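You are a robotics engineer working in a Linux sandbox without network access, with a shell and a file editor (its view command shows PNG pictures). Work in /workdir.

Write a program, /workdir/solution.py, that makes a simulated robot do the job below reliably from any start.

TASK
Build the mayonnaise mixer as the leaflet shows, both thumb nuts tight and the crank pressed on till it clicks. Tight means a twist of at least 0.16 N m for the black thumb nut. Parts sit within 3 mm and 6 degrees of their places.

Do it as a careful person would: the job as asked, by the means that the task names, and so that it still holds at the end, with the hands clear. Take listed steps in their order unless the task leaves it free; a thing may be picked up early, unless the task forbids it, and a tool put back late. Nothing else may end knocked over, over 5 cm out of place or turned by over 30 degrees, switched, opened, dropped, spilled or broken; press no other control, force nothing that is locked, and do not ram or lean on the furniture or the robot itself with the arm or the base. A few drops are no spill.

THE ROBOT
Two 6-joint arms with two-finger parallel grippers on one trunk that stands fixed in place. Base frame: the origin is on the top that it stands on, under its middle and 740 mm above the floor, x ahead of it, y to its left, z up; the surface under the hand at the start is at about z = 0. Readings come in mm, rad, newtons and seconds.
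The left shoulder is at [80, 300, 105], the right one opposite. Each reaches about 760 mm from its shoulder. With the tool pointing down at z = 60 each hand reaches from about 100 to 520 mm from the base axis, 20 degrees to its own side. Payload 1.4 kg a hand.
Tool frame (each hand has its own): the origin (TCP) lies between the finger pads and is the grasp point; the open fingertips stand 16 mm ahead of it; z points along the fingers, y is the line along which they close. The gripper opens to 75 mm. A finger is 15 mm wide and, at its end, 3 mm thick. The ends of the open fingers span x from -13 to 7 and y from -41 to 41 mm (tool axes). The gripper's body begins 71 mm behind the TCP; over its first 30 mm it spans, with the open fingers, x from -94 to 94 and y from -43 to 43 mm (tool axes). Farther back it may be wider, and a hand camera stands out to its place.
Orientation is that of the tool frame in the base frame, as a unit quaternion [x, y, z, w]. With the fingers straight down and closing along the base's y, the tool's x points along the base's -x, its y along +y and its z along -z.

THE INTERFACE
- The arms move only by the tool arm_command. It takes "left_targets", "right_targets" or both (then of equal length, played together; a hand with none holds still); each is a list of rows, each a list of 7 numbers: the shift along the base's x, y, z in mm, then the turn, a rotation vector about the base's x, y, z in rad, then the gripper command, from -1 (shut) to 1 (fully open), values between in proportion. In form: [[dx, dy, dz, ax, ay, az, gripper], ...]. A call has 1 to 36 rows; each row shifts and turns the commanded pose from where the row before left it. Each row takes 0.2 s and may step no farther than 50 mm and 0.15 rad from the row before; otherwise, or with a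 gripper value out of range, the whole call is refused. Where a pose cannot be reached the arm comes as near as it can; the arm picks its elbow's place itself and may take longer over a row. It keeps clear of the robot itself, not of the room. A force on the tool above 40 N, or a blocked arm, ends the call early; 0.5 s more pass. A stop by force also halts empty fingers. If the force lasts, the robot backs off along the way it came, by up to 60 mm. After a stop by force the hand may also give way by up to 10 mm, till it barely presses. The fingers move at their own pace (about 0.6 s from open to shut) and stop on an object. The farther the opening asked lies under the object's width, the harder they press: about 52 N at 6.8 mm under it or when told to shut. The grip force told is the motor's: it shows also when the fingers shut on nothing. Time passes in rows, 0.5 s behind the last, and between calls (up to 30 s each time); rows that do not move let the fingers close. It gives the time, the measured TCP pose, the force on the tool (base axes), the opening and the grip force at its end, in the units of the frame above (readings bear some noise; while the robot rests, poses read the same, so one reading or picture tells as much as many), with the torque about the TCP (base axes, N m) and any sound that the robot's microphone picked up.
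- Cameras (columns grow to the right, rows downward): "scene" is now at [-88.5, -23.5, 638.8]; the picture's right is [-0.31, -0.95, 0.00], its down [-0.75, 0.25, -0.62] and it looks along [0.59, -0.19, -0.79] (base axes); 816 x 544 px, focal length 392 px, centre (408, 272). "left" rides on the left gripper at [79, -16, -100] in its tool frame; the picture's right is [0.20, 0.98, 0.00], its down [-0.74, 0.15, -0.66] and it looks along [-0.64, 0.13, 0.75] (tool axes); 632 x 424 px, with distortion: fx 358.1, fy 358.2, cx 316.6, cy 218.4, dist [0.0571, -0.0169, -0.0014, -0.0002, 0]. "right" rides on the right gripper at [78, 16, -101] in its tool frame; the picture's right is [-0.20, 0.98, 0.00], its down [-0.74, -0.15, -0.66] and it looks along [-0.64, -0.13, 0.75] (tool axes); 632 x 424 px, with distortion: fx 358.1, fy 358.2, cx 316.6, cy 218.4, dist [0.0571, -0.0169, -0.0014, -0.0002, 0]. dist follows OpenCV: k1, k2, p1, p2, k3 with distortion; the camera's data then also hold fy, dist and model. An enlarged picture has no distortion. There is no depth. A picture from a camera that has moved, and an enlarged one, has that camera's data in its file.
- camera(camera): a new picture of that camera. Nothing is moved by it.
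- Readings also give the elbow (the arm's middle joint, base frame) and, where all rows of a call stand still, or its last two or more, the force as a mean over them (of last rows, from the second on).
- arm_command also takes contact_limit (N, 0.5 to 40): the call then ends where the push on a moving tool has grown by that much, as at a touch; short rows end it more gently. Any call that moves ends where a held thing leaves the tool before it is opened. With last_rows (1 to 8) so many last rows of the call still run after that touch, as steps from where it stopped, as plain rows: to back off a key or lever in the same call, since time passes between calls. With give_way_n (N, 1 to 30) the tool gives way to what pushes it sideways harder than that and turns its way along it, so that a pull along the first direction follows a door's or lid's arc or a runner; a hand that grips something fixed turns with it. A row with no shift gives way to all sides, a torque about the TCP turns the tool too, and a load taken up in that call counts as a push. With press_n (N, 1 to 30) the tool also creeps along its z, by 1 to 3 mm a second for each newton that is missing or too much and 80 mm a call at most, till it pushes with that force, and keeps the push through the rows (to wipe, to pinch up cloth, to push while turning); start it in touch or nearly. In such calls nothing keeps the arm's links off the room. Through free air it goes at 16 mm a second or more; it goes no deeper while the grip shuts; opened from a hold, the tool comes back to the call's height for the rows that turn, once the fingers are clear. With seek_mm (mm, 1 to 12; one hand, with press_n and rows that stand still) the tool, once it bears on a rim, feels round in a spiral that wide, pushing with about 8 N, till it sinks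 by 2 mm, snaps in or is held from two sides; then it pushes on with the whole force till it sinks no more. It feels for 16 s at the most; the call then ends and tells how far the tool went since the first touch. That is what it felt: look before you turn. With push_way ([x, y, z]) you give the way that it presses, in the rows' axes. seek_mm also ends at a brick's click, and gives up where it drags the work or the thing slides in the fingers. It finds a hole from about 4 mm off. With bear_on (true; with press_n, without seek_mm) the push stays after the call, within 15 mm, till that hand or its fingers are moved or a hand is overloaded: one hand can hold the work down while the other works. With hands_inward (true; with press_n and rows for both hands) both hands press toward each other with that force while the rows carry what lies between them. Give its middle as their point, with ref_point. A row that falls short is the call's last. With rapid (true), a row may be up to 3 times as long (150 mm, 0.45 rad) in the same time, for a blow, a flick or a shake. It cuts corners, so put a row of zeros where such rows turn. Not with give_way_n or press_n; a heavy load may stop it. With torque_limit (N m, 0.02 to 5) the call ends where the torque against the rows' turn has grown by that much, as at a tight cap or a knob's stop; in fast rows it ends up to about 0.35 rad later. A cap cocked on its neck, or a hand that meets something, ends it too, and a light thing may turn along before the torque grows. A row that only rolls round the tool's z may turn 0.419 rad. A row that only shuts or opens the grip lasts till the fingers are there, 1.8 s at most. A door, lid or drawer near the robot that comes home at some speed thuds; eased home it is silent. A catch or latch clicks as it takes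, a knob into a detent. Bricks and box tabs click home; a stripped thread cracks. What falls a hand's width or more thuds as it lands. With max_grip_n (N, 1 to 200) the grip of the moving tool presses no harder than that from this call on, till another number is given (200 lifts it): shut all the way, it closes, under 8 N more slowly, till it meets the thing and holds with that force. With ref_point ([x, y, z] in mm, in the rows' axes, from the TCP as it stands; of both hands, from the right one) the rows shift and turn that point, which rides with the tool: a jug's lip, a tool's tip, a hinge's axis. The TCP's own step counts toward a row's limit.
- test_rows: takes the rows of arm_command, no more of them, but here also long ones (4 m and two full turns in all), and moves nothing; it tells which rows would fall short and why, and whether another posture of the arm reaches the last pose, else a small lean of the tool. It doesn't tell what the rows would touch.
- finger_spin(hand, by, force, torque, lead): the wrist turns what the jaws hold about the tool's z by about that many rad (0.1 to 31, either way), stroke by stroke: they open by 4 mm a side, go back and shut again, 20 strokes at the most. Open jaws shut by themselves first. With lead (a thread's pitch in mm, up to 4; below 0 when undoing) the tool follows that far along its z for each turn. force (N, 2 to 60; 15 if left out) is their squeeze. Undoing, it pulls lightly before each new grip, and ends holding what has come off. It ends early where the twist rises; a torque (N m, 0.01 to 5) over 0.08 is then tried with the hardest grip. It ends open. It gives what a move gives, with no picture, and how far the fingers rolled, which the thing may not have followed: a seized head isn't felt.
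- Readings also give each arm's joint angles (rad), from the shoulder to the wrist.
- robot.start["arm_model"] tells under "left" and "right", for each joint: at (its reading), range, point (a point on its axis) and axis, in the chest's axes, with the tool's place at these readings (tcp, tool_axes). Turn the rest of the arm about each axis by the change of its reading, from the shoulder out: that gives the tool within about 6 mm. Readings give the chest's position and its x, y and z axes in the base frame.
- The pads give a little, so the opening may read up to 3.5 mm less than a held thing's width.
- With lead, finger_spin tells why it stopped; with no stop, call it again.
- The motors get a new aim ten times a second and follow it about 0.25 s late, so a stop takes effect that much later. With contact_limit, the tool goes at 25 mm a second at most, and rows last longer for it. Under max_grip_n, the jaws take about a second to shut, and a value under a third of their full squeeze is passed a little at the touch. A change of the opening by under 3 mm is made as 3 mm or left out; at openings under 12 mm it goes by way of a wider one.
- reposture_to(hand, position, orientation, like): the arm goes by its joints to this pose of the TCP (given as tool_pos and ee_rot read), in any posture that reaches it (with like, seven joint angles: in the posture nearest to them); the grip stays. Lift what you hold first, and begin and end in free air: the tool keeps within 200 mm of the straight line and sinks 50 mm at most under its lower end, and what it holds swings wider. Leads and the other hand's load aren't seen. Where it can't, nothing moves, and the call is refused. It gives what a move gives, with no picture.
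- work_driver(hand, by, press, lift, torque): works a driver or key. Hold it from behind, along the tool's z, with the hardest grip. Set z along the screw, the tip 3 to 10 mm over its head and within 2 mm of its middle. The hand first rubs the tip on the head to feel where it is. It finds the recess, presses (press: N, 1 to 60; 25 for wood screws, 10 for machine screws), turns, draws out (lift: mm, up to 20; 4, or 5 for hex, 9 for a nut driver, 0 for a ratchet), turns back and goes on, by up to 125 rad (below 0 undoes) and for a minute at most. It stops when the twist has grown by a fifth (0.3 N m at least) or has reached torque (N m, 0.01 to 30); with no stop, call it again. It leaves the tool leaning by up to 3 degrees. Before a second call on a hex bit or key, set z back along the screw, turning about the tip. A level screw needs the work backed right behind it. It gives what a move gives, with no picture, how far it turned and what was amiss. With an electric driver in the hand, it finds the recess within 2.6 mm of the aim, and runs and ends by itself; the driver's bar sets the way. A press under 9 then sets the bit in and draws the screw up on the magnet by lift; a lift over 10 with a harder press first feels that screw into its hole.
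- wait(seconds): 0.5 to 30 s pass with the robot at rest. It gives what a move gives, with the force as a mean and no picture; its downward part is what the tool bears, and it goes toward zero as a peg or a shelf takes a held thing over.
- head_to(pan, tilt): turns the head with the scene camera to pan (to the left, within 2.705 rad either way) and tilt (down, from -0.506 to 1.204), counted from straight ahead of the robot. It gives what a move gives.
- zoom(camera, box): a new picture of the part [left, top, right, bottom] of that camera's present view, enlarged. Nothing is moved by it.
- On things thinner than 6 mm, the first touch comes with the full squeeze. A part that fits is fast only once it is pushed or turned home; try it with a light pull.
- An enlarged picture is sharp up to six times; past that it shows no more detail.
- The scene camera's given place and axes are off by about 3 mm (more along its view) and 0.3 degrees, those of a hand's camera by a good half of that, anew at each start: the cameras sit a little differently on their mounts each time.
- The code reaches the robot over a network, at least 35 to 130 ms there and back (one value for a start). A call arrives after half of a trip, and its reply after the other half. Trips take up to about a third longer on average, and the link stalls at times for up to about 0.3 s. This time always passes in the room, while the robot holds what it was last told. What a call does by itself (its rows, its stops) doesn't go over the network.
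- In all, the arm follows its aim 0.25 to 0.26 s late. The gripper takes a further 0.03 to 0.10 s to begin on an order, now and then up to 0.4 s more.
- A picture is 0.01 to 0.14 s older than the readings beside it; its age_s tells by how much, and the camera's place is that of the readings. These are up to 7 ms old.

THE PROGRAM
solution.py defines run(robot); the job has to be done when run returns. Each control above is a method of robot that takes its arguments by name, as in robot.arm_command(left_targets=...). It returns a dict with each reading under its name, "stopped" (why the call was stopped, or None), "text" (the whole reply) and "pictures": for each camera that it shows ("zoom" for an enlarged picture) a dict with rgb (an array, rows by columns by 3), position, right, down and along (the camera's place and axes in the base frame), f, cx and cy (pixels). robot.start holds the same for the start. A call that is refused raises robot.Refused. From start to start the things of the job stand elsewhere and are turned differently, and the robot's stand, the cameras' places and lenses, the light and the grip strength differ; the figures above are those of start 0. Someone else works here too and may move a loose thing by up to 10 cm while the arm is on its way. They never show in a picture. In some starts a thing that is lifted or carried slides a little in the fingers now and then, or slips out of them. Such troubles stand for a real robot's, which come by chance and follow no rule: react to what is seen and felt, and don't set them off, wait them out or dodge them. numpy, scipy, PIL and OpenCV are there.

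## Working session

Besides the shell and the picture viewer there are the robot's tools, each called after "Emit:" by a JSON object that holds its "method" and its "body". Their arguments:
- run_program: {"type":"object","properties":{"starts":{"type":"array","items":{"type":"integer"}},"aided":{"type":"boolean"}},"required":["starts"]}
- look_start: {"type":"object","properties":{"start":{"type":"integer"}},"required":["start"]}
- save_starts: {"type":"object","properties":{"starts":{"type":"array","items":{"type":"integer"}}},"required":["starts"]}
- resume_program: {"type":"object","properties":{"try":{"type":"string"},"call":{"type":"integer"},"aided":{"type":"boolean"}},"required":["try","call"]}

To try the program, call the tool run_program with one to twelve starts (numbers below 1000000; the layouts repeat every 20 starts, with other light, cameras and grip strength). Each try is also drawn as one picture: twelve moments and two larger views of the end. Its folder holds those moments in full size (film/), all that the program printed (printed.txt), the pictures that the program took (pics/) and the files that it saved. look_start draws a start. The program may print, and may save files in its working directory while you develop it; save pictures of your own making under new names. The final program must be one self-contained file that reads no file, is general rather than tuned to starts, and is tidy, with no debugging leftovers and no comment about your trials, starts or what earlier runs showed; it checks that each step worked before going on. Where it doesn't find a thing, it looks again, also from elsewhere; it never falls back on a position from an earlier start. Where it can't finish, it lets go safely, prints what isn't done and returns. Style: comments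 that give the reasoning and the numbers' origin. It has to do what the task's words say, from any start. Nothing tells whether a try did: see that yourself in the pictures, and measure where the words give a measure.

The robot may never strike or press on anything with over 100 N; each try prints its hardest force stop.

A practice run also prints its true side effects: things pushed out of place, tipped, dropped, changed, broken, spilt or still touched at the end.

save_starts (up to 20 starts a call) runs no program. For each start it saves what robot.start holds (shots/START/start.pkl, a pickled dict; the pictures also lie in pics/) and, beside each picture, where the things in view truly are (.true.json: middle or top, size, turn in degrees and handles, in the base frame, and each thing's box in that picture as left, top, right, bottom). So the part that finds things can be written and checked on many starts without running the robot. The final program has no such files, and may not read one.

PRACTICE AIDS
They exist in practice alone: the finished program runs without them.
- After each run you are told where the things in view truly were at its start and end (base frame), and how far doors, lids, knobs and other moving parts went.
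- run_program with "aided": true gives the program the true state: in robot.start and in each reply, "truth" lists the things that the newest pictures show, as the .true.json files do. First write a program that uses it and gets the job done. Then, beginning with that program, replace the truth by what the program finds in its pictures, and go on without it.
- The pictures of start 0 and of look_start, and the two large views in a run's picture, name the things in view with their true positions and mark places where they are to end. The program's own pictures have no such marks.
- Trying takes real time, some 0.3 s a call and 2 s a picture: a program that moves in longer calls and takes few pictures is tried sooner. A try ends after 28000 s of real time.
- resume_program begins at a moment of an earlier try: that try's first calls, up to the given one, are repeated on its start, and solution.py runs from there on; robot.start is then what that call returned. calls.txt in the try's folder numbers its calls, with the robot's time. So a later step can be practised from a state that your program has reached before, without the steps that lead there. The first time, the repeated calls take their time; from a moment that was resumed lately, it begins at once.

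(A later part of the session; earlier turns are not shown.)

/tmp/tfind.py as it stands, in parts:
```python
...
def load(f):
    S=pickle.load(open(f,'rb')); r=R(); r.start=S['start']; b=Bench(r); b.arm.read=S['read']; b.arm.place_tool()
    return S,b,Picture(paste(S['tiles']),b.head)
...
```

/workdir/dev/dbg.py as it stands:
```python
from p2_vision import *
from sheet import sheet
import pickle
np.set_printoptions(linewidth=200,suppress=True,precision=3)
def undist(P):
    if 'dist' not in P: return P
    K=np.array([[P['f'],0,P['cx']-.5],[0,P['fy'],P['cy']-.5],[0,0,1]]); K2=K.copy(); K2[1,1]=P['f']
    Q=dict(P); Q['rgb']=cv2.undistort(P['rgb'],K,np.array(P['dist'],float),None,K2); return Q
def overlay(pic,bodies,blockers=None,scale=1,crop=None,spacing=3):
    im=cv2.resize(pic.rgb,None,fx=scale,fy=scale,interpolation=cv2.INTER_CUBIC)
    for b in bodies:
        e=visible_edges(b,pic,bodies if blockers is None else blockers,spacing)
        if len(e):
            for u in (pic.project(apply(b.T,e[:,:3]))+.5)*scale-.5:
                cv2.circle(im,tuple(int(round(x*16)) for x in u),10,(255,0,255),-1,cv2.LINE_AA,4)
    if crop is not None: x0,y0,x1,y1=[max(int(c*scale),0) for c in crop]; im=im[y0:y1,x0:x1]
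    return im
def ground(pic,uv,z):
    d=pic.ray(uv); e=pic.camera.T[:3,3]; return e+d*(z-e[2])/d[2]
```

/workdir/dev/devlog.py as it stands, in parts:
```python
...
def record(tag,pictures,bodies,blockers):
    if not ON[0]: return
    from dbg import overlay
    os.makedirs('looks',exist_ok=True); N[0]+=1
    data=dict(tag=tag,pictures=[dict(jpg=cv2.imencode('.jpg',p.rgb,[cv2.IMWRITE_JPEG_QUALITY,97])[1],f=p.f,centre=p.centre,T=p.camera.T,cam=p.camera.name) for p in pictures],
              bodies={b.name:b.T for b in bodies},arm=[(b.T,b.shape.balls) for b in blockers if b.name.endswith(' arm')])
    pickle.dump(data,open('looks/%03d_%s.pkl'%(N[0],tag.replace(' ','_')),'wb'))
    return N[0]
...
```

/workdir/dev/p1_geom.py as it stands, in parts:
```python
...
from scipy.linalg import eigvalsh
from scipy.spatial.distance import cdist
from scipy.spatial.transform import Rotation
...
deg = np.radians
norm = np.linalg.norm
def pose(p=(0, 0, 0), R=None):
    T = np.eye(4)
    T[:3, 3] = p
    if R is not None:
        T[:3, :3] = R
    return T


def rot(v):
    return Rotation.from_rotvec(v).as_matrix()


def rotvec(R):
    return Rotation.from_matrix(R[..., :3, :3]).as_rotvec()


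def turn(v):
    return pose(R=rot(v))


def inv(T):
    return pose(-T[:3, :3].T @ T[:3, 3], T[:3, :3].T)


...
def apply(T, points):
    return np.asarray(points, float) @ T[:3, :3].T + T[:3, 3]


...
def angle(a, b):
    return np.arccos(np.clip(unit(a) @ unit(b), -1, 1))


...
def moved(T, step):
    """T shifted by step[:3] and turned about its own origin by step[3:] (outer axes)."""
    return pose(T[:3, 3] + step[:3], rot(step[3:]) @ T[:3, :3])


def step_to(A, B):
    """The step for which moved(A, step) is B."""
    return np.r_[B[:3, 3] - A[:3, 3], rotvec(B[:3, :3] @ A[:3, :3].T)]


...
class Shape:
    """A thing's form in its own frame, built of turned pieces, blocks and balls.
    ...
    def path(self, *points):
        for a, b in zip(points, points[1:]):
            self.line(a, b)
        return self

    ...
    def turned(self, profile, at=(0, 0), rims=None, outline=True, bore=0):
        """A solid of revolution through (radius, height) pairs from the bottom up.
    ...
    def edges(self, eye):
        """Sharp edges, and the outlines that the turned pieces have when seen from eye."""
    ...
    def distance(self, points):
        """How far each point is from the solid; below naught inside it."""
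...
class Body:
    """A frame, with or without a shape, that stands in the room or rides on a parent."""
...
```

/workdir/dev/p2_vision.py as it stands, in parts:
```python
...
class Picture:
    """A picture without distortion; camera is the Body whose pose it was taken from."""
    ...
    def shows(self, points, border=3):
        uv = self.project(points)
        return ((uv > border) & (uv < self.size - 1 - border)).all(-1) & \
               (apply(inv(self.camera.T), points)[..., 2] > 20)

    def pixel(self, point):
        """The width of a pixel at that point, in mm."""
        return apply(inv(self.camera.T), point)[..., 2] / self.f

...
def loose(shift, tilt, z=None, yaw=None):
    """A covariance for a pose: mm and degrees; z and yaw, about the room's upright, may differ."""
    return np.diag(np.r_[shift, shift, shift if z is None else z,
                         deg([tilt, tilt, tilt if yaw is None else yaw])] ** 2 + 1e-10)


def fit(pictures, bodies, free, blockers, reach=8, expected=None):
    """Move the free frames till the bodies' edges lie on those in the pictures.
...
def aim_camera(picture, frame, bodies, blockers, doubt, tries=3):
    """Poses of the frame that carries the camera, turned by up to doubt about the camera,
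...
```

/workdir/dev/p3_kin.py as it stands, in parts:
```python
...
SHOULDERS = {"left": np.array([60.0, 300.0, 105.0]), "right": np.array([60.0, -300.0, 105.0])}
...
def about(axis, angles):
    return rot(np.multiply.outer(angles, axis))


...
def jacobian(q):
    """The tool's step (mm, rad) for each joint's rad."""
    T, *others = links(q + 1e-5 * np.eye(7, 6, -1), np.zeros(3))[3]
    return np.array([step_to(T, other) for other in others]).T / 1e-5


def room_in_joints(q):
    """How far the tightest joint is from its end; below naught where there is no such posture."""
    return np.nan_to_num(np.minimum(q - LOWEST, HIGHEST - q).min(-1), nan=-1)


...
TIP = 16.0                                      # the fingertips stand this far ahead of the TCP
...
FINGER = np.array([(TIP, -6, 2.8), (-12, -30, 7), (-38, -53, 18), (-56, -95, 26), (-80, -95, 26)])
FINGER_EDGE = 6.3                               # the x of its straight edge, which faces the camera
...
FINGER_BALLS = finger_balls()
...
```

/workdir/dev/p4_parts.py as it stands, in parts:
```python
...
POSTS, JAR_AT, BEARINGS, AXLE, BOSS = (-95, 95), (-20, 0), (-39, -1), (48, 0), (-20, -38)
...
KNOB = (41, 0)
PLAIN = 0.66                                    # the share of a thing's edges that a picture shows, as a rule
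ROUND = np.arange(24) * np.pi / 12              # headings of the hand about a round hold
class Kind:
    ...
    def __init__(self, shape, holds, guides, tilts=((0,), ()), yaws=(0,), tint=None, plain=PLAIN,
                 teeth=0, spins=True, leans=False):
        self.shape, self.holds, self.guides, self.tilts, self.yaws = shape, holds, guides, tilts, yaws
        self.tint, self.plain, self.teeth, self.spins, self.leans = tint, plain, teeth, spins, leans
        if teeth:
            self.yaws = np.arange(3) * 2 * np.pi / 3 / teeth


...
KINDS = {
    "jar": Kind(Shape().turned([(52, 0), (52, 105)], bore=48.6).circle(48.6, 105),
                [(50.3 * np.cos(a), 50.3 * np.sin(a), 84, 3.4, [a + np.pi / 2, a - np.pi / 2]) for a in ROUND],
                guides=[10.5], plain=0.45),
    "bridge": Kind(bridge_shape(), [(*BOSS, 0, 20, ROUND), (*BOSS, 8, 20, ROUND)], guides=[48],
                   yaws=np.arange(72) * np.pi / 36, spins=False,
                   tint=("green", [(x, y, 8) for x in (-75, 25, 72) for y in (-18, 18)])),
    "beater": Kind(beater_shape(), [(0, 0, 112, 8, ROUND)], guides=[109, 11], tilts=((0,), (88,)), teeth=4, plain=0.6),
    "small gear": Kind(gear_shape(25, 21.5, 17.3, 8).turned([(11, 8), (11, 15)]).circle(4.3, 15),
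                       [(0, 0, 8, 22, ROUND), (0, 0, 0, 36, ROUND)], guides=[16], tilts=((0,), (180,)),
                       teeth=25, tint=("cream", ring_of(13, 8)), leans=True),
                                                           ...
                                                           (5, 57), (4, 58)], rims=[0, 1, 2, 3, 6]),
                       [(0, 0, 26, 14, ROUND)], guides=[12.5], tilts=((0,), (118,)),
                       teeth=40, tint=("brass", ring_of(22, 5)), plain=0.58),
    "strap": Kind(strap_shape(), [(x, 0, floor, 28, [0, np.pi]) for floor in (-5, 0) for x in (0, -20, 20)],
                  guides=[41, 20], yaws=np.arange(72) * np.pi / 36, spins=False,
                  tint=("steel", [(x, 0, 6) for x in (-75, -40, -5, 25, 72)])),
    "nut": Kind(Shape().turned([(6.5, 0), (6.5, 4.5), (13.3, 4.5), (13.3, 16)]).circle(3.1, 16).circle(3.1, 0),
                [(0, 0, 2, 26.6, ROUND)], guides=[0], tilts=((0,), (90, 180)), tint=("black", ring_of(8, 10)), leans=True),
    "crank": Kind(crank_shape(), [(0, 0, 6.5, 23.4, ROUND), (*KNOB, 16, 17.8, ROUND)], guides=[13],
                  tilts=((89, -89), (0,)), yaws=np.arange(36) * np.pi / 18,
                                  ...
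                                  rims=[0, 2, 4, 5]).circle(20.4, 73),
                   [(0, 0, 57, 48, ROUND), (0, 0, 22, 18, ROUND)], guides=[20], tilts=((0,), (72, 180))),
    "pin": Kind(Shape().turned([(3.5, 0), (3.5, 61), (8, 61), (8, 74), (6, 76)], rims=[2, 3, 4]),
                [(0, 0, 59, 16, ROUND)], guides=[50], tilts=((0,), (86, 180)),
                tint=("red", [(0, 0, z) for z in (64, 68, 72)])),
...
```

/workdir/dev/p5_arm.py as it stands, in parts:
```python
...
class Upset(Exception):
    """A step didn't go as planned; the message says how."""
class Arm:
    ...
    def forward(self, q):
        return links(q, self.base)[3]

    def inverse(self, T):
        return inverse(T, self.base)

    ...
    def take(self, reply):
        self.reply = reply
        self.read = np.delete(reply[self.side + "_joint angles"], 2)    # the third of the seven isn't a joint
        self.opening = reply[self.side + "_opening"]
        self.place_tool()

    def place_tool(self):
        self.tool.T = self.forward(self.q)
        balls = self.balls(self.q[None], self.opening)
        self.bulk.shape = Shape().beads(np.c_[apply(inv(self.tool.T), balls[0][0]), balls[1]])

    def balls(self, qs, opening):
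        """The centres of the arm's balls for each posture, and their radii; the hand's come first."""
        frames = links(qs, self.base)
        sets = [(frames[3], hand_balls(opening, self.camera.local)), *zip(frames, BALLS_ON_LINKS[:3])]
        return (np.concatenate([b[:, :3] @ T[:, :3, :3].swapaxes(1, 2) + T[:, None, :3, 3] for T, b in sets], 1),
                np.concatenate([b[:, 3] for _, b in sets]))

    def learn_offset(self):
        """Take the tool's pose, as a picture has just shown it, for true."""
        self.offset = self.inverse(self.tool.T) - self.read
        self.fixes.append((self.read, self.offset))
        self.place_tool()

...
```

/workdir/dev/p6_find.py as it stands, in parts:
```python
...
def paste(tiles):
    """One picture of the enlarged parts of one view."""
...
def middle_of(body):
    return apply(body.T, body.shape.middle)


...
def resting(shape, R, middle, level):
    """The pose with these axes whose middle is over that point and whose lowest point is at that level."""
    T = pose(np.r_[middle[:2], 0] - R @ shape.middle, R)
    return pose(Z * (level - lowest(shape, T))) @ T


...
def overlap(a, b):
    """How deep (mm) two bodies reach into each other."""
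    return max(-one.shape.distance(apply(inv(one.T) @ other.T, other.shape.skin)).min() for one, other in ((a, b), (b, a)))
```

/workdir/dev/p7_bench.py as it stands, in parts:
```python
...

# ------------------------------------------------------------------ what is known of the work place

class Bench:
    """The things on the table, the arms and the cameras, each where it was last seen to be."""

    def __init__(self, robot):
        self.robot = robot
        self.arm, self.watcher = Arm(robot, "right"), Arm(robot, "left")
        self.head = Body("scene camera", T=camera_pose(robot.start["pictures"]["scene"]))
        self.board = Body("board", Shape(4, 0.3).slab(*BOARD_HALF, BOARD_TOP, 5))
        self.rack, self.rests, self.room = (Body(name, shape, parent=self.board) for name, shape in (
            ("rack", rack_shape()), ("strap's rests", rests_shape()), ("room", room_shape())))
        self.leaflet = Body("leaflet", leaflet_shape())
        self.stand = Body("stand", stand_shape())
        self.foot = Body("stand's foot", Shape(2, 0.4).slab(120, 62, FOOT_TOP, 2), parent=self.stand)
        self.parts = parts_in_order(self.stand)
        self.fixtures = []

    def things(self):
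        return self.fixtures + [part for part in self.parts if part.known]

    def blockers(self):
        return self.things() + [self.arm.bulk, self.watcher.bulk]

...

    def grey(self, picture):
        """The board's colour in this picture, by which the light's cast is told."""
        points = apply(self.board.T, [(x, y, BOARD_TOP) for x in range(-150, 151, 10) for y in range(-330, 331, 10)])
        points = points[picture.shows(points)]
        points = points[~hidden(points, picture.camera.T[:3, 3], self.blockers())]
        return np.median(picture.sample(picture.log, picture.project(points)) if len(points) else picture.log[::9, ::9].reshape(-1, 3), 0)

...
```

View /workdir/runs/008_start9/film.png

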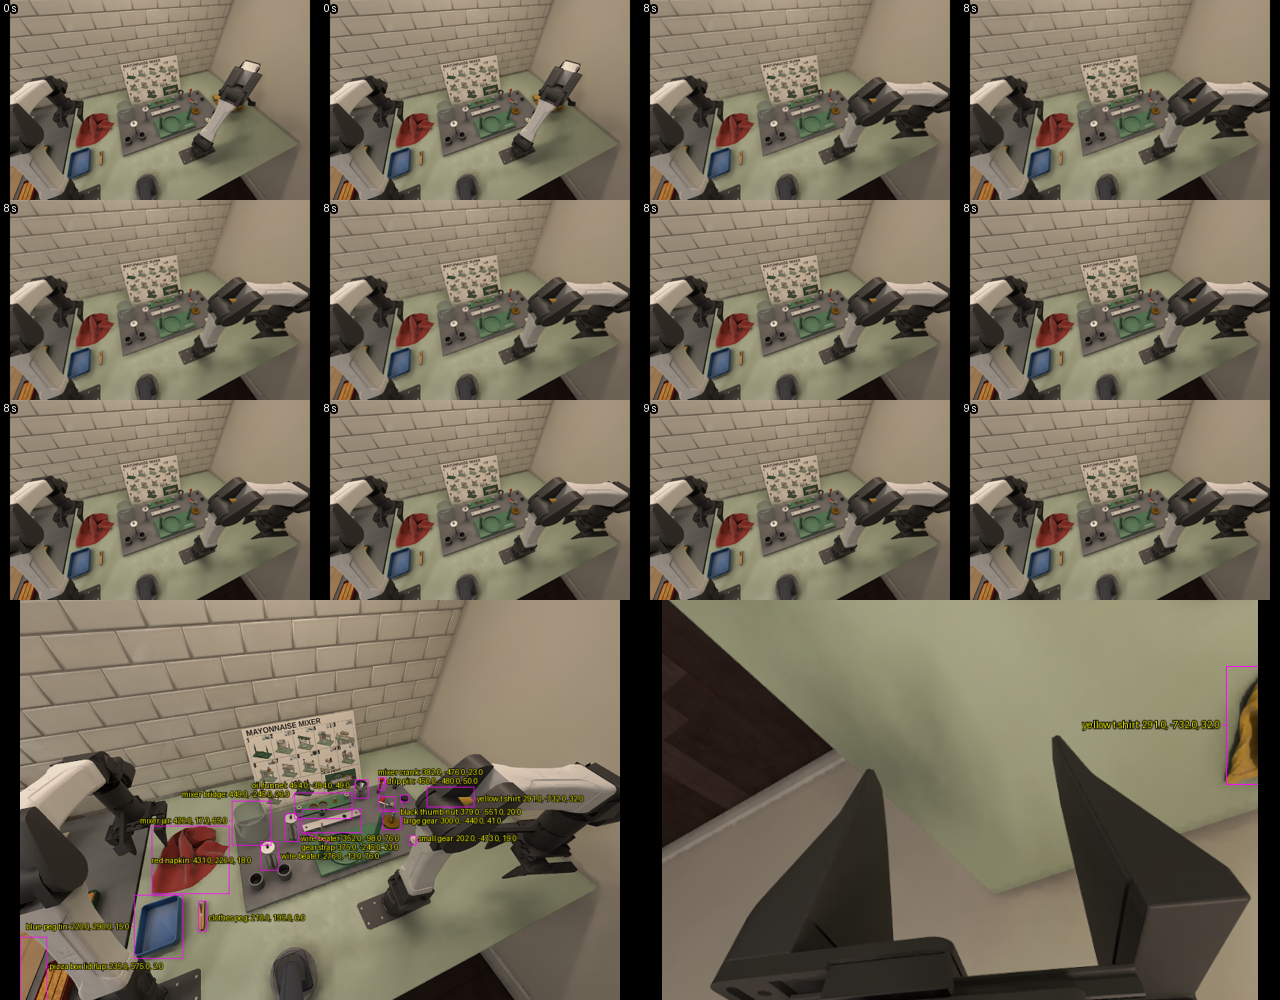

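```bash
cd /workdir; python3 - <<'E'
p='/workdir/dev/p7_bench.py'; s=open(p).read()
s=s.replace("""        self.fixtures = []

""","""        self.fixtures = []
        self.cameras = {"scene": self.head, "right": self.arm.camera, "left": self.watcher.camera}
        self.lenses = {name: (data["f"], np.array([data["cx"], data["cy"]]), np.array(data["rgb"].shape[1::-1]))
                       for name, data in robot.start["pictures"].items()}

""")
s=s.replace("""    def grey(self, picture):""",'''    def picture(self, name):
        reply = self.robot.camera(camera=name)
        self.arm.take(reply)
        return Picture(reply["pictures"][name], self.cameras[name])

    def enlarged(self, name, points, pixel):
        """One picture of all that lies between these points, with pixels of about that size (mm)."""
        f, centre, size = self.lenses[name]
        seen = apply(inv(self.cameras[name].T), points)
        uv = (centre + f * seen[:, :2] / np.maximum(seen[:, 2:], 50)).clip(0, size)
        tile = size / np.clip(np.median(seen[:, 2]) / f / pixel, 1.01, 6)
        middle, half = (uv.max(0) + uv.min(0)) / 2, ((uv.max(0) - uv.min(0) - tile) / 2).clip(0)
        columns, rows = (np.linspace(m - h, m + h, int(np.ceil(2 * h / (t - 3))) + 1).clip(t / 2, s - t / 2)
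                         for m, h, t, s in zip(middle, half, tile, size))
        tiles = [self.robot.zoom(camera=name, box=np.r_[at - tile / 2, at + tile / 2].tolist())["pictures"]["zoom"]
                 for at in np.array(list(itertools.product(columns, rows)))]
        return Picture(paste(tiles), self.cameras[name])

    def fit_best(self, pictures, bodies, judged, free, tries):
        """Fit in each of the ways given, as (reach, {frame: pose to begin from}), till the judged
        bodies show as plainly as they should. Keeps the best fit and returns how plain they are in it."""
        before, results = {frame: frame.local for frame in free}, []
        for reach, starts in tries:
            for frame in free:
                frame.local = before[frame]
            for frame, T in starts.items():
                frame.T = T
            _, seen = fit(pictures, bodies, free, self.blockers(), reach, before)
            self.seen = {body: share / plainness(body) for body, (share, count) in seen.items() if count > 25}
            found, due = np.sum([(share * count, plainness(body) * count) for body, (share, count) in seen.items()
                                 if body in judged] + [(0, 5)], 0)
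            results.append((found / due, {frame: frame.local for frame in free}, self.seen))
            if found / due > 0.85:
                break
        score, poses, self.seen = max(results, key=lambda result: result[0])
        for frame in free:
            frame.local = poses[frame]
        if len(results) > 1: print('      tries', [round(r[0], 2) for r in results])  #DEV
        return score

    def in_view(self, picture):
        return [body for body in self.things() if len(body.shape.edges(1e3 * X))
                and picture.shows(middle_of(body), -body.shape.radius / max(picture.pixel(middle_of(body)), 0.05))]

    def place_camera(self, arm, picture):
        """Find from its camera's picture where the hand truly is. Returns how sure that is."""
        bodies = [body for body in self.in_view(picture) if body is not arm.held]
        strays = min(arm.strays(), 3)

        def tries():
            if arm.fixes:
                yield 8 + 12 * min(strays, 1), {}
            yield from ((16, {arm.tool: T}) for T in aim_camera(
                picture, arm.tool, bodies, self.blockers(), deg(3 if arm.fixes else 8)))

        # The readings' error shifts by up to a degree a joint over a long way, and the wrist's the most.
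        J = jacobian(arm.q) * deg(0.1 + 0.6 * strays) * [0.5, 0.7, 0.7, 1, 1, 1]
        return self.fit_best([picture], bodies, bodies, {arm.tool: J @ J.T + loose(0.4, 0.1)}, tries()) if bodies else 0

    def look(self, subjects=(), point=None):
        """Measure where the hand is, and the subjects: a dict of bodies and how far each may be off.
        With a point, the two far cameras look there as well. They stand at right angles, so that
        each sees the way that the other can't. Leaves in self.seen how plainly each body showed."""
        arm, pictures = self.arm, [self.picture("right")]
        before = arm.tool.T  #DEV
        sure = self.place_camera(arm, pictures[0])
        free = {arm.tool: loose(1.5, 0.4), self.stand: loose(0.3, 0.02, z=0.02, yaw=0.1)}
        if point is not None:
            pictures += [self.enlarged(name, point[None], 0.3) for name in ("scene", "left")]
            free.update({self.head: loose(0.2, 0.02), self.watcher.tool: loose(0.3, 0.05)})
        bodies = list(dict.fromkeys(body for picture in pictures for body in self.in_view(picture)))
        free.update({body: loose(0.5, 0.2, z=0.1, yaw=1) for body in bodies if body in self.parts and body.parent is None})
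        free.update(subjects)
        self.fit_best(pictures, bodies, list(subjects) or bodies, free, [(6, {}), (14, {}), (30, {})])
        if sure > 0.5:
            arm.learn_offset()
        else:
            arm.place_tool()
        n = record(" ".join(b.name for b in subjects), pictures, self.things(), self.blockers())  #DEV
        d = step_to(before, arm.tool.T); print(f'    look {n} sure {sure:.2f} hand', d[:3].round(1), np.degrees(d[3:]).round(1), {b.name: round(float(self.seen.get(b, -1)), 2) for b in subjects})  #DEV

    def grey(self, picture):''')
s=s.replace('''

# ------------------------------------------------------------------ what is known of the work place
''','''

# ------------------------------------------------------------------ what is known of the work place

def plainness(body):
    return body.kind.plain if isinstance(body, Part) else PLAIN

''')
open(p,'w').write(s)
p='/workdir/dev/p4_parts.py'; s=open(p).read()
s=s.replace("teeth=0, spins=True, leans=False):","teeth=0, spins=True, leans=False, sides=(0,)):").replace("        if teeth:\n","        self.sides = sides\n        if teeth:\n")
s=s.replace("for floor in (-5, 0) for x in (0, -20, 20)],","for floor in (-6.5,) for x in (0, -20, 20)],").replace("guides=[41, 20], yaws","sides=(-18, -12, 0, 12, 18), guides=[41, 28, 20], yaws")
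s=s.replace("guides=[109, 11]","guides=[109, 11]")
open(p,'w').write(s)
E
cat > dev/p8_plan.py <<'E'
from p7_bench import *  #DEV


# ------------------------------------------------------------------ keeping clear

DOWN = np.diag([-1.0, 1.0, -1.0])               # tool axes with the fingers down, closing along y
JOINT_ROOM = 0.09                               # rad kept to a joint's end: 5 degrees, the readings' error
BACK = 45.0                                     # the hand comes in along its fingers from this far (mm)
FINGERS = 2 * len(FINGER_BALLS)
# The head's column and the two arms' bases, in the base frame.
TRUNK = Body("trunk", Shape().turned([(55, 0), (55, 700)]).turned([(60, 0), (60, 110)], SHOULDERS["left"][:2]))


def up(height):
    return pose(Z * height)


def gaps(bench, arm, qs, opening, skip=()):
    """For each posture, how far the fingers, the rest of the arm and what it holds are from all else."""
    centres, radii = arm.balls(qs, opening)
    first_held = len(radii)
    other = bench.watcher if arm is bench.arm else bench.arm
    if arm.held:
        skin, tools = apply(arm.held.local, arm.held.shape.skin), arm.forward(qs)
        centres = np.concatenate([centres, skin @ tools[:, :3, :3].swapaxes(1, 2) + tools[:, None, :3, 3]], 1)
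        radii = np.r_[radii, np.zeros(len(skin))]
    least = np.full(centres.shape[:2], 100.0)
    for body in bench.things() + [other.bulk] + [TRUNK] * (arm is bench.arm):
        if body is not arm.held and body not in skip:
            local = apply(inv(body.T), centres)
            low, high = body.shape.skin.min(0), body.shape.skin.max(0)
            near = ((local > low - 30 - radii[:, None]) & (local < high + 30 + radii[:, None])).all(-1)
            least[near] = np.minimum(least[near], body.shape.distance(local[near]))
    least -= radii
    return least[:, :FINGERS].min(1), least[:, FINGERS:first_held].min(1), least[:, first_held:].min(1, initial=100)


def between(a, b, step):
    return np.linspace(a, b, int(abs(b - a).max() / step) + 2)


def raised(arm, q, height):
    """A posture like q with the hand higher; it leans forward where the wrist can't keep it upright."""
    T = up(height) @ arm.forward(q)
    across = rot(Z * q[0]) @ Y
    qs = arm.inverse(np.array([moved(T, np.r_[0, 0, 0, -lean * across]) for lean in np.arange(12) * 0.1]))
    return qs[np.argmax(room_in_joints(qs) > 0.03)]


def route(bench, arm, goal, opening):
    """A way to that posture that keeps 20 mm from everything, or as much as its ends allow."""
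    start, rng = arm.q, np.random.default_rng(0)
    ends = np.array([start, goal])
    places, room = arm.forward(ends)[:, :3, 3], np.min(gaps(bench, arm, ends, opening), 0)

    def blocked(a, b):
        qs = between(a, b, 0.025)
        needed = (np.minimum(0.7 * room, room - 1) + 0.2 * cdist(arm.forward(qs)[:, :3, 3], places)).min(1)
        return (np.min(gaps(bench, arm, qs, opening), 0) < needed.clip(None, 20)).any()

    nodes = [start, goal] + [raised(arm, start + (goal - start) * share, height)
                             for share in (0, 0.5, 1) for height in (40, 90, 150, 220)]
    verdicts = {}
    for _ in range(5):
        nodes = [q for i, q in enumerate(nodes) if i < 2 or room_in_joints(q) > 0]
        # A joint's turn costs by how far it swings the hand; each corner costs a little, too.
        lengths = cdist(*[np.array(nodes) * [3, 3, 3, 1.5, 1.5, 1]] * 2) + 0.1
        while True:
            for (i, j), bad in verdicts.items():
                if bad:
                    lengths[i, j] = lengths[j, i] = 0
            before, way = dijkstra(lengths, indices=1, return_predecessors=True)[1], [0]
            while way[-1] != 1 and way[-1] >= 0:
                way.append(before[way[-1]])
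            if way[-1] < 0:
                break
            for leg in zip(way, way[1:]):
                if leg not in verdicts:
                    verdicts[leg] = blocked(nodes[leg[0]], nodes[leg[1]])
                if verdicts[leg]:
                    break
            else:
                return [nodes[i] for i in way]
        more = np.array([raised(arm, start + (goal - start) * rng.integers(3) / 2 + rng.normal(0, 0.25, 6), rng.uniform(0, 200))
                         for _ in range(30)])
        more = more[room_in_joints(more) > 0]
        nodes += list(more[np.min(gaps(bench, arm, more, opening), 0) > 20][:12])
    raise Upset(f"there is no free way for the {arm.side} arm")


def eased(way, step=0.09):
    """Rows along a route that start and end each leg gently, so that nothing swings out of the fingers."""
    rows = []
    for a, b in zip(way, way[1:]):
        n = int(1.5 * (abs(b - a) * [1, 1, 1, 0.7, 0.7, 0.7]).max() / step) + 2
        rows += [a + (b - a) * (1 - np.cos(np.pi * (i + 1) / n)) / 2 for i in range(n)]
    return np.array(rows)


# ------------------------------------------------------------------ choosing a grasp

SIDE_GAP = 5.0                                  # mm between each open finger and the part
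TIP_GAP = 1.5                                   # mm between the fingertips and what is under them


@functools.cache
def grasps(kind):
    """Poses of the tool in the part's frame, the width held in each, and what speaks against it."""
    poses, widths, costs = [], [], []
    for x, y, floor, width, headings, cost in kind.holds:
        for heading, lean, side in itertools.product(headings, deg(np.arange(-30, 91, 7.5)), deg(kind.sides)):
            R = rot(Z * heading) @ rot(X * side) @ rot(-Y * lean) @ DOWN
            corners = np.array(list(itertools.product((FINGER[0, 1], FINGER_EDGE), (-width / 2, width / 2), [TIP])))
            place = np.array([x, y, 0]) - R @ [0, 0, TIP - 5]
            place[2] = floor + TIP_GAP - (corners @ R[2]).min()
            poses.append(pose(place, R))
            widths.append(width)
            # The more upright the fingers, the more of their pads is on the part.
            costs.append(cost + 1.5 * abs(lean - 0.1) + 3 * abs(side))
    return np.array(poses), np.array(widths), np.array(costs)


def strain(bench, part, ways, openings, skip=()):
    """The cost of each way of the tool (ways by steps by pose): nearness to things and to the joints'
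    ends. It is infinite where the hand can't go."""
    arm = bench.arm
    qs = arm.inverse(ways)
    room = room_in_joints(qs).min(1)
    cost = np.where(room > JOINT_ROOM, 3 * (0.25 - room).clip(0) + 0.15 * abs(qs[:, 0, 4:] - [np.pi / 2, 0]).sum(1), np.inf)
    for opening in np.unique(openings):
        chosen = np.isfinite(cost) & (openings == opening)
        if chosen.any():
            fingers, rest, _ = (gap.reshape(chosen.sum(), -1).min(1)
                                for gap in gaps(bench, arm, qs[chosen].reshape(-1, 6), opening, skip))
            cost[chosen] += np.where((fingers > 0.6) & (rest > 1), 0.06 * (12 - rest).clip(0) + 0.15 * (3 - fingers).clip(0), np.inf)
    return cost


def way_in(tools, height):
    """The poses that a hand goes through at a place: in and out along its fingers, and straight up."""
    return np.stack([tools, *(tools @ up(-back) for back in (12, 28, BACK)), up(height / 2) @ tools, up(height) @ tools], 1)


def place_costs(bench, part, goals, grasp, width, height):
    """The cost of bringing the part to each of the goals in that grasp."""
    held, bench.arm.held = bench.arm.held, None
    costs = strain(bench, part, way_in(goals @ grasp, height), np.full(len(goals), width + 7), [part])
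    bench.arm.held = held
    return costs


def lift_for(bench, part):
    """How far the part has to rise to be free: out of its cup or sleeve, or just off what it lies on."""
    return 50 if overlap(part, bench.rack) > -6 else 18


def choose_grasp(bench, part, goals, height, shunned=()):
    """The best grasp that takes the part from where it is to one of the goals, coming from that
    height above it: (cost, grasp, width, goal), or None."""
    poses, widths, costs = grasps(part.kind)
    arm = bench.arm
    picks = way_in(part.T @ poses, lift_for(bench, part))
    chosen = np.flatnonzero(room_in_joints(arm.inverse(picks)).min(1) > JOINT_ROOM)
    ends = goals @ poses[chosen, None]
    chosen = chosen[(room_in_joints(arm.inverse(np.stack([ends, up(height) @ ends]))).min(0) > JOINT_ROOM).any(1)]
    if not len(chosen):
        return None
    costs = costs[chosen] + strain(bench, part, picks[chosen, :4], widths[chosen] + 2 * SIDE_GAP) \
        + strain(bench, part, picks[chosen][:, [0, 4, 5]], widths[chosen], [part])
    for tool in shunned:
        costs += 1.0 * (norm(rotvec(picks[chosen, 0, :3, :3] @ tool[:3, :3].T), axis=1) < 0.4)
    best = None
    for cost, i in sorted(zip(costs, chosen)):
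        if cost >= (np.inf if best is None else best[0]):
            break
        total = cost + place_costs(bench, part, goals, poses[i], widths[i], height)
        if total.min() < (np.inf if best is None else best[0]):
            best = total.min(), poses[i], widths[i], goals[total.argmin()]
    return best
E
python3 - <<'E'
p='/workdir/dev/p4_parts.py'; s=open(p).read()
s=s.replace("3.4, [a + np.pi / 2, a - np.pi / 2]) for","3.4, [a + np.pi / 2, a - np.pi / 2], 0) for")
s=s.replace("[(*BOSS, 0, 20, ROUND), (*BOSS, 8, 20, ROUND)]","[(*BOSS, 0, 20, ROUND, 0), (*BOSS, 8, 20, ROUND, 0)]")
s=s.replace("[(0, 0, 112, 8, ROUND)]","[(0, 0, 112, 8, ROUND, 0)]").replace("[(0, 0, 8, 22, ROUND), (0, 0, 0, 36, ROUND)]","[(0, 0, 8, 22, ROUND, 0), (0, 0, 0, 43, ROUND, 0.3)]")
s=s.replace("[(0, 0, 26, 14, ROUND)]","[(0, 0, 26, 14, ROUND, 0)]").replace("[(x, 0, floor, 28, [0, np.pi]) for floor in (-6.5,) for x in (0, -20, 20)]","[(x, 0, -6.5, 28, [0, np.pi], abs(x) / 60) for x in (0, -20, 20)]")
s=s.replace("[(0, 0, 2, 26.6, ROUND)]","[(0, 0, 2, 26.6, ROUND, 0)]").replace("[(0, 0, 6.5, 23.4, ROUND), (*KNOB, 16, 17.8, ROUND)]","[(0, 0, 1, 23.4, ROUND, 0), (0, 0, 6, 23.4, ROUND, 0.1), (*KNOB, 16, 17.8, ROUND, 1)]")
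s=s.replace("[(0, 0, 57, 48, ROUND), (0, 0, 22, 18, ROUND)]","[(0, 0, 57, 48, ROUND, 0), (0, 0, 22, 18, ROUND, 0.3)]").replace("[(0, 0, 59, 16, ROUND)]","[(0, 0, 61, 16, ROUND, 0)]")
open(p,'w').write(s)
p='/workdir/dev/p1_geom.py'; s=open(p).read()
s=s.replace("from scipy.spatial.distance","from scipy.sparse.csgraph import dijkstra\nfrom scipy.spatial.distance")
open(p,'w').write(s)
E
cat > /tmp/tplan.py <<'E'
import sys; sys.path.insert(0,'/workdir/dev')
from dbg import *
from p8_plan import *
import time,json,glob
class R: pass
NAMES={'mixer jar':'jar','wire beater':'beater','oil funnel':'funnel','drip pin':'pin','gear strap':'strap','black thumb nut':'nut','mixer bridge':'bridge','small gear':'small gear','large gear':'large gear','mixer crank':'crank'}
def world(s):
    r=R(); r.start=pickle.load(open(f'shots/{s}/start.pkl','rb')); b=Bench(r); dx=-50*(s==9)
    b.board.T=pose((385+dx,-255,0)); b.stand.T=pose((305+dx,-255,12),rot(-Z*np.pi/2)); b.leaflet.T=pose((562+dx,-255,4),rot(Y*.509))
    b.fixtures=[b.stand,b.foot,b.board,b.rack,b.leaflet,b.rests,b.room]
    T={}
    for f in glob.glob(f'shots/{s}/pics/*.true.json'):
        for t in json.load(open(f))['things']:
            if t['name'] in NAMES: T[(t['name'],tuple(t['centre']))]=t
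    for t in T.values():
        k=KINDS[NAMES[t['name']]]; p=[p for p in b.parts if p.kind is k and not p.known][0]; c=np.array(t['centre'])
        Rr=rot(Z*deg(t['yaw']))@rot(X*deg(t['tilt']))
        if p.name=='crank': Rr=rot(Z*deg(t['yaw']))@rot(X*deg(89))
        if k.leans and t['tilt']>3: Rr=rot(Z*(-np.pi/2 if c[1]>-590 else 0))@rot(X*deg(t['tilt']))
        if k is KINDS['beater'] and t['tilt']>3: Rr=rot(Z*deg(137))@rot(X*deg(88))
        lev=0 if (k.leans and t['tilt']>3) else (12 if t['tilt']>3 else t['foot_top_z'][0])
        p.T=resting(p.shape,Rr,c,lev); p.known=True
    b.watcher.read=np.array([.3,.3,1,1,1.57,0]); b.watcher.place_tool()
    return b
def seats(p): return np.array([p.bearer.T@p.seat@turn(Z*a) for a in (ROUND if p.kind.spins else [0])])
def desc(T): z=T[:3,2]; return f"az{np.degrees(np.arctan2(z[1],z[0])):.0f} tilt{np.degrees(angle(z,-Z)):.0f}"
if __name__=='__main__':
  for s in eval(sys.argv[1]):
    b=world(s); out=[]; t0=time.time()
    for p in b.parts:
        t=time.time(); r=choose_grasp(b,p,seats(p),p.kind.guides[0]+12) if p.known else None
        if len(sys.argv)>2: print(p.name,None if r is None else (round(r[0],2),r[2],'part',desc(r[1]),'pick',desc(p.T@r[1]),'place',desc(r[3]@r[1]),b.arm.inverse(r[3]@r[1]).round(2)),round(time.time()-t,1))
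        out.append('--'+p.name if r is None else f'{r[0]:.1f}')
        p.T=p.bearer.T@p.seat; p.known=True
    print(s,' '.join(out),round(time.time()-t0))
E
python3 /tmp/tplan.py [0] v;  python3 /tmp/tplan.py 'range(1,20)'
```

```text
Traceback (most recent call last):
  File "/tmp/tplan.py", line 31, in <module>
    t=time.time(); r=choose_grasp(b,p,seats(p),p.kind.guides[0]+12) if p.known else None
                     ~~~~~~~~~~~~^^^^^^^^^^^^^^^^^^^^^^^^^^^^^^^^^^
  File "/workdir/dev/p8_plan.py", line 163, in choose_grasp
    chosen = np.flatnonzero(room_in_joints(arm.inverse(picks)).min(1) > JOINT_ROOM)
                                           ~~~~~~~~~~~^^^^^^^
  File "/workdir/dev/p5_arm.py", line 38, in inverse
    return inverse(T, self.base)
  File "/workdir/dev/p3_kin.py", line 41, in inverse
    M = about(Z, -q1) @ R @ TOOL_IN_ROLL.T
        ~~~~~^^^^^^^^
  File "/workdir/dev/p3_kin.py", line 16, in about
    return rot(np.multiply.outer(angles, axis))
  File "/workdir/dev/p1_geom.py", line 29, in rot
    return Rotation.from_rotvec(v).as_matrix()
           ~~~~~~~~~~~~~~~~~~~~^^^
  File "scipy/spatial/transform/_rotation.pyx", line 1280, in scipy.spatial.transform._rotation.Rotation.from_rotvec
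ValueError: Expected `rot_vec` to have shape (3,) or (N, 3), got (816, 6, 3)
Traceback (most recent call last):
  File "/tmp/tplan.py", line 31, in <module>
    t=time.time(); r=choose_grasp(b,p,seats(p),p.kind.guides[0]+12) if p.known else None
                     ~~~~~~~~~~~~^^^^^^^^^^^^^^^^^^^^^^^^^^^^^^^^^^
  File "/workdir/dev/p8_plan.py", line 163, in choose_grasp
    chosen = np.flatnonzero(room_in_joints(arm.inverse(picks)).min(1) > JOINT_ROOM)
                                           ~~~~~~~~~~~^^^^^^^
  File "/workdir/dev/p5_arm.py", line 38, in inverse
    return inverse(T, self.base)
  File "/workdir/dev/p3_kin.py", line 41, in inverse
    M = about(Z, -q1) @ R @ TOOL_IN_ROLL.T
        ~~~~~^^^^^^^^
  File "/workdir/dev/p3_kin.py", line 16, in about
    return rot(np.multiply.outer(angles, axis))
  File "/workdir/dev/p1_geom.py", line 29, in rot
    return Rotation.from_rotvec(v).as_matrix()
           ~~~~~~~~~~~~~~~~~~~~^^^
  File "scipy/spatial/transform/_rotation.pyx", line 1280, in scipy.spatial.transform._rotation.Rotation.from_rotvec
ValueError: Expected `rot_vec` to have shape (3,) or (N, 3), got (816, 6, 3)
```

```bash
cd /workdir; python3 - <<'E'
p='/workdir/dev/p3_kin.py'; s=open(p).read()
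s=s.replace("    return rot(np.multiply.outer(angles, axis))","""    \"\"\"The turn about that axis, for one angle or an array of them.\"\"\"
    K, a = np.cross(np.eye(3), axis), np.asarray(angles)[..., None, None]
    return np.eye(3) + np.sin(a) * K + (1 - np.cos(a)) * (K @ K)""")
open(p,'w').write(s)
E
python3 -c "
import sys; sys.path.insert(0,'dev')
from p3_kin import *
print(abs(about(Y,.3)-rot(Y*.3)).max())"; python3 /tmp/tplan.py [0] v;  python3 /tmp/tplan.py 'range(1,20)'
```

```text
1.1102230246251565e-16
jar (np.float64(0.53), np.float64(3.4), 'part', 'az15 tilt23', 'pick', 'az42 tilt23', 'place', 'az45 tilt23', array([ 0.4 , -0.35,  2.11,  1.02,  1.43, -0.35])) 0.2
bridge (np.float64(1.31), np.int64(20), 'part', 'az135 tilt23', 'pick', 'az45 tilt23', 'place', 'az45 tilt23', array([ 0.24, -0.38,  1.96,  1.22,  1.37, -0.51])) 0.1
left beater (np.float64(1.14), np.int64(8), 'part', 'az150 tilt38', 'pick', 'az60 tilt38', 'place', 'az15 tilt38', array([ 0.36, -0.5 ,  2.11,  0.88,  1.63,  0.08])) 0.1
right beater None 0.0
left small gear (np.float64(0.81), np.int64(22), 'part', 'az0 tilt23', 'pick', 'az-51 tilt23', 'place', 'az15 tilt23', array([ 0.34, -0.24,  1.83,  1.16,  1.6 ,  0.07])) 0.3
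right small gear (np.float64(0.83), np.int64(22), 'part', 'az30 tilt23', 'pick', 'az-30 tilt23', 'place', 'az15 tilt23', array([ 0.18, -0.27,  1.86,  1.17,  1.54, -0.08])) 0.2
large gear (np.float64(0.79), np.int64(14), 'part', 'az-45 tilt30', 'pick', 'az-7 tilt30', 'place', 'az-0 tilt30', array([-0.02, -0.4 ,  1.9 ,  1.12,  1.56, -0.01])) 0.1
strap None 0.0
left thumb nut (np.float64(1.39), np.float64(26.6), 'part', 'az-75 tilt53', 'pick', 'az32 tilt14', 'place', 'az30 tilt53', array([ 0.52, -0.63,  2.22,  0.64,  1.56, -0.  ])) 0.1
right thumb nut (np.float64(0.85), np.float64(26.6), 'part', 'az120 tilt30', 'pick', 'az-54 tilt30', 'place', 'az-15 tilt30', array([-0.19, -0.38,  1.89,  1.11,  1.61,  0.07])) 0.1
crank None 0.1
funnel (np.float64(0.93), np.int64(48), 'part', 'az-105 tilt38', 'pick', 'az-39 tilt38', 'place', 'az15 tilt38', array([ 0.33, -0.59,  1.95,  1.13,  1.61,  0.05])) 0.2
drip pin None 0.2
0 0.5 1.3 1.1 --right beater 0.8 0.8 0.8 --strap 1.4 0.8 --crank 0.9 --drip pin 2
1 1.2 1.3 1.1 1.3 1.7 0.9 0.8 --strap 0.7 0.7 2.7 1.0 --drip pin 2
2 0.7 1.3 1.2 1.2 0.9 0.8 0.7 --strap 0.7 0.9 --crank 1.0 --drip pin 2
3 0.5 1.3 1.1 1.3 0.8 0.8 0.8 --strap 0.8 0.8 3.6 0.9 --drip pin 2
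4 0.5 1.3 1.1 1.2 0.8 0.9 0.8 --strap 0.7 0.7 --crank 0.9 --drip pin 2
5 0.5 1.3 1.1 1.2 1.2 0.8 1.1 --strap 0.7 0.7 --crank 1.0 --drip pin 2
6 0.7 1.3 1.1 1.2 0.8 1.1 0.8 --strap 0.7 0.7 2.1 1.0 --drip pin 2
7 0.5 1.3 1.1 1.4 0.8 0.8 0.7 --strap 0.7 1.0 3.2 0.9 --drip pin 2
8 0.5 1.3 1.1 1.2 1.3 0.8 0.8 --strap 0.7 0.7 --crank 1.0 --drip pin 2
9 0.5 1.5 1.5 1.2 0.9 --right small gear 1.1 --strap 0.8 0.9 --crank 1.6 --drip pin 1
10 0.7 1.3 1.1 1.2 0.8 0.8 0.8 --strap 0.7 0.9 --crank 1.2 --drip pin 2
11 0.5 1.3 1.1 1.3 1.1 0.9 1.1 --strap 0.7 0.7 4.0 1.0 --drip pin 2
12 0.7 1.8 1.1 1.2 1.7 0.9 0.7 --strap 1.8 1.8 3.1 0.9 --drip pin 2
13 0.5 1.3 1.2 1.2 0.8 0.8 0.7 --strap 0.7 0.9 --crank 1.0 --drip pin 2
14 0.5 1.3 1.2 1.2 0.8 0.8 0.8 --strap 1.4 0.7 --crank 0.9 --drip pin 2
15 0.5 1.3 1.1 1.2 1.0 0.8 0.8 --strap 1.4 0.7 2.7 1.0 --drip pin 2
16 0.5 1.3 1.1 1.2 0.8 0.9 0.7 --strap 0.7 0.7 5.0 1.0 --drip pin 2
17 0.5 1.3 1.1 1.2 0.8 0.9 0.9 --strap 0.7 0.7 --crank 0.9 --drip pin 2
18 1.0 1.3 1.1 1.2 0.8 0.8 0.7 --strap 0.7 0.7 --crank 0.9 --drip pin 2
19 0.5 1.3 1.1 1.4 0.8 0.8 0.7 --strap 0.7 0.7 3.6 1.0 --drip pin 2
```

```bash
cd /workdir; sed -i 's/\[(0, 0, 61, 16, ROUND, 0)\]/[(0, 0, 63, 16, ROUND, 0)]/' dev/p4_parts.py; sed -i 's/3 \* (0.25 - room).clip(0)/4 * (0.18 - room).clip(0)/' dev/p8_plan.py; cat > /tmp/t6.py <<'E'
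import sys; sys.path.insert(0,'/tmp')
from tplan import *
b=world(0)
for p in b.parts:
    if p.name=='strap': break
    p.T=p.bearer.T@p.seat
G,W,C=grasps(p.kind); arm=b.arm
pk=way_in(p.T@G,18); pl=way_in(seats(p)@G,p.kind.guides[0]+10)
rp=room_in_joints(arm.inverse(pk)); rl=room_in_joints(arm.inverse(pl))
o=np.argsort(-np.minimum(rp.min(1),rl.min(1)))[:14]
for i in o:
    q=arm.inverse(pk[i,0]); q2=arm.inverse(pl[i,-1])
    print(G[i,:3,3].round(),desc(G[i]),rp[i].round(2),rl[i].round(2),q.round(2),q2.round(2),np.round(gaps(b,arm,q[None],38),1).ravel()[:2],np.round(gaps(b,arm,arm.inverse(pl[i,:1]),35,[p]),1).ravel()[:2])
E
python3 /tmp/t6.py
```

```text
[-16.  -3.  16.] az143 tilt29 [0.64 0.63 0.61 0.59 0.64 0.64] [0.33 0.28 0.21 0.14 0.24 0.14] [ 0.15  0.13  2.09  0.55  1.23 -1.42] [ 0.2  -0.32  1.68  1.4   1.25 -1.37] [-0.3 -9.1] [ 4.  34.5]
[-17.  -3.  16.] az131 tilt23 [0.71 0.7  0.69 0.68 0.71 0.71] [0.33 0.28 0.21 0.14 0.23 0.13] [ 0.23  0.14  2.07  0.57  1.39 -1.35] [ 0.32 -0.29  1.66  1.4   1.42 -1.27] [ 1.1 -7.4] [ 3.7 40.7]
[-17.  -3.  16.] az131 tilt23 [0.53 0.54 0.55 0.57 0.53 0.53] [0.31 0.26 0.19 0.12 0.22 0.12] [-0.04  0.19  2.1   0.55  1.3   1.53] [-0.12 -0.3   1.75  1.42  1.27  1.45] [ 0.8 -3.9] [ 3.1 16.2]
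[-19.  -3.  15.] az113 tilt19 [0.77 0.77 0.77 0.77 0.77 0.77] [0.31 0.26 0.2  0.13 0.21 0.11] [ 0.3   0.18  2.03  0.6   1.54 -1.29] [ 0.42 -0.25  1.63  1.42  1.58 -1.17] [ 1.  -7.6] [ 3.4 45. ]
[ 3. -3. 16.] az131 tilt23 [0.65 0.64 0.63 0.62 0.65 0.65] [0.3  0.25 0.19 0.12 0.21 0.11] [ 0.17  0.13  2.08  0.58  1.36 -1.41] [ 0.22 -0.31  1.66  1.42  1.38 -1.36] [-0.7 -9. ] [ 2.6 34.6]
[-19.  -3.  15.] az113 tilt19 [0.46 0.47 0.47 0.48 0.46 0.46] [0.3  0.25 0.19 0.12 0.21 0.11] [0.03 0.16 2.1  0.57 1.45 1.6 ] [-0.01 -0.32  1.72  1.43  1.44  1.56] [ 0.8 -7. ] [ 3.  24.2]
[ 1. -3. 15.] az113 tilt19 [0.72 0.71 0.71 0.71 0.72 0.72] [0.3  0.25 0.19 0.12 0.2  0.1 ] [ 0.24  0.16  2.05  0.59  1.52 -1.34] [ 0.33 -0.28  1.65  1.43  1.55 -1.25] [ 0.2 -8.2] [ 2.5 38.8]
[-16.  -3.  16.] az143 tilt29 [0.6  0.61 0.64 0.66 0.6  0.6 ] [0.31 0.25 0.18 0.1  0.21 0.11] [-0.1   0.24  2.09  0.54  1.15  1.46] [-0.21 -0.28  1.77  1.42  1.12  1.34] [0.8 1.1] [0.3 8.3]
[ 1. -3. 15.] az113 tilt19 [0.52 0.53 0.54 0.54 0.52 0.52] [0.29 0.24 0.18 0.11 0.19 0.1 ] [-0.04  0.16  2.09  0.58  1.43  1.53] [-0.11 -0.31  1.71  1.44  1.41  1.46] [ 0.8 -2. ] [ 2.3 26.1]
[-14.  -3.  16.] az152 tilt35 [0.57 0.55 0.53 0.5  0.57 0.57] [0.31 0.26 0.18 0.1  0.22 0.12] [ 0.08  0.14  2.1   0.55  1.07 -1.49] [ 0.08 -0.32  1.7   1.41  1.07 -1.49] [ -2.1 -11.3] [ 4.3 25.9]
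[21. -3. 15.] az113 tilt19 [0.66 0.65 0.65 0.65 0.66 0.66] [0.29 0.24 0.17 0.11 0.19 0.09] [ 0.18  0.14  2.07  0.6   1.5  -1.4 ] [ 0.24 -0.3   1.66  1.44  1.52 -1.35] [-0.7 -8.3] [ 2.5 33.9]
[ 3. -3. 16.] az131 tilt23 [0.59 0.6  0.62 0.64 0.59 0.59] [0.29 0.23 0.17 0.09 0.19 0.09] [-0.11  0.2   2.09  0.57  1.28  1.47] [-0.22 -0.28  1.73  1.44  1.25  1.35] [0.8 3.9] [ 0.2 20.5]
[ 4. -3. 16.] az143 tilt29 [0.58 0.57 0.55 0.52 0.58 0.58] [0.29 0.24 0.17 0.09 0.2  0.1 ] [ 0.09  0.13  2.09  0.58  1.21 -1.48] [ 0.09 -0.32  1.67  1.43  1.21 -1.48] [ -2.6 -11.8] [ 2.7 29.8]
[23. -3. 16.] az131 tilt23 [0.59 0.58 0.57 0.55 0.59 0.59] [0.28 0.23 0.16 0.09 0.18 0.09] [ 0.1   0.13  2.08  0.59  1.34 -1.47] [ 0.11 -0.31  1.66  1.45  1.35 -1.46] [ -2.5 -11.3] [ 2.6 31.4]
```

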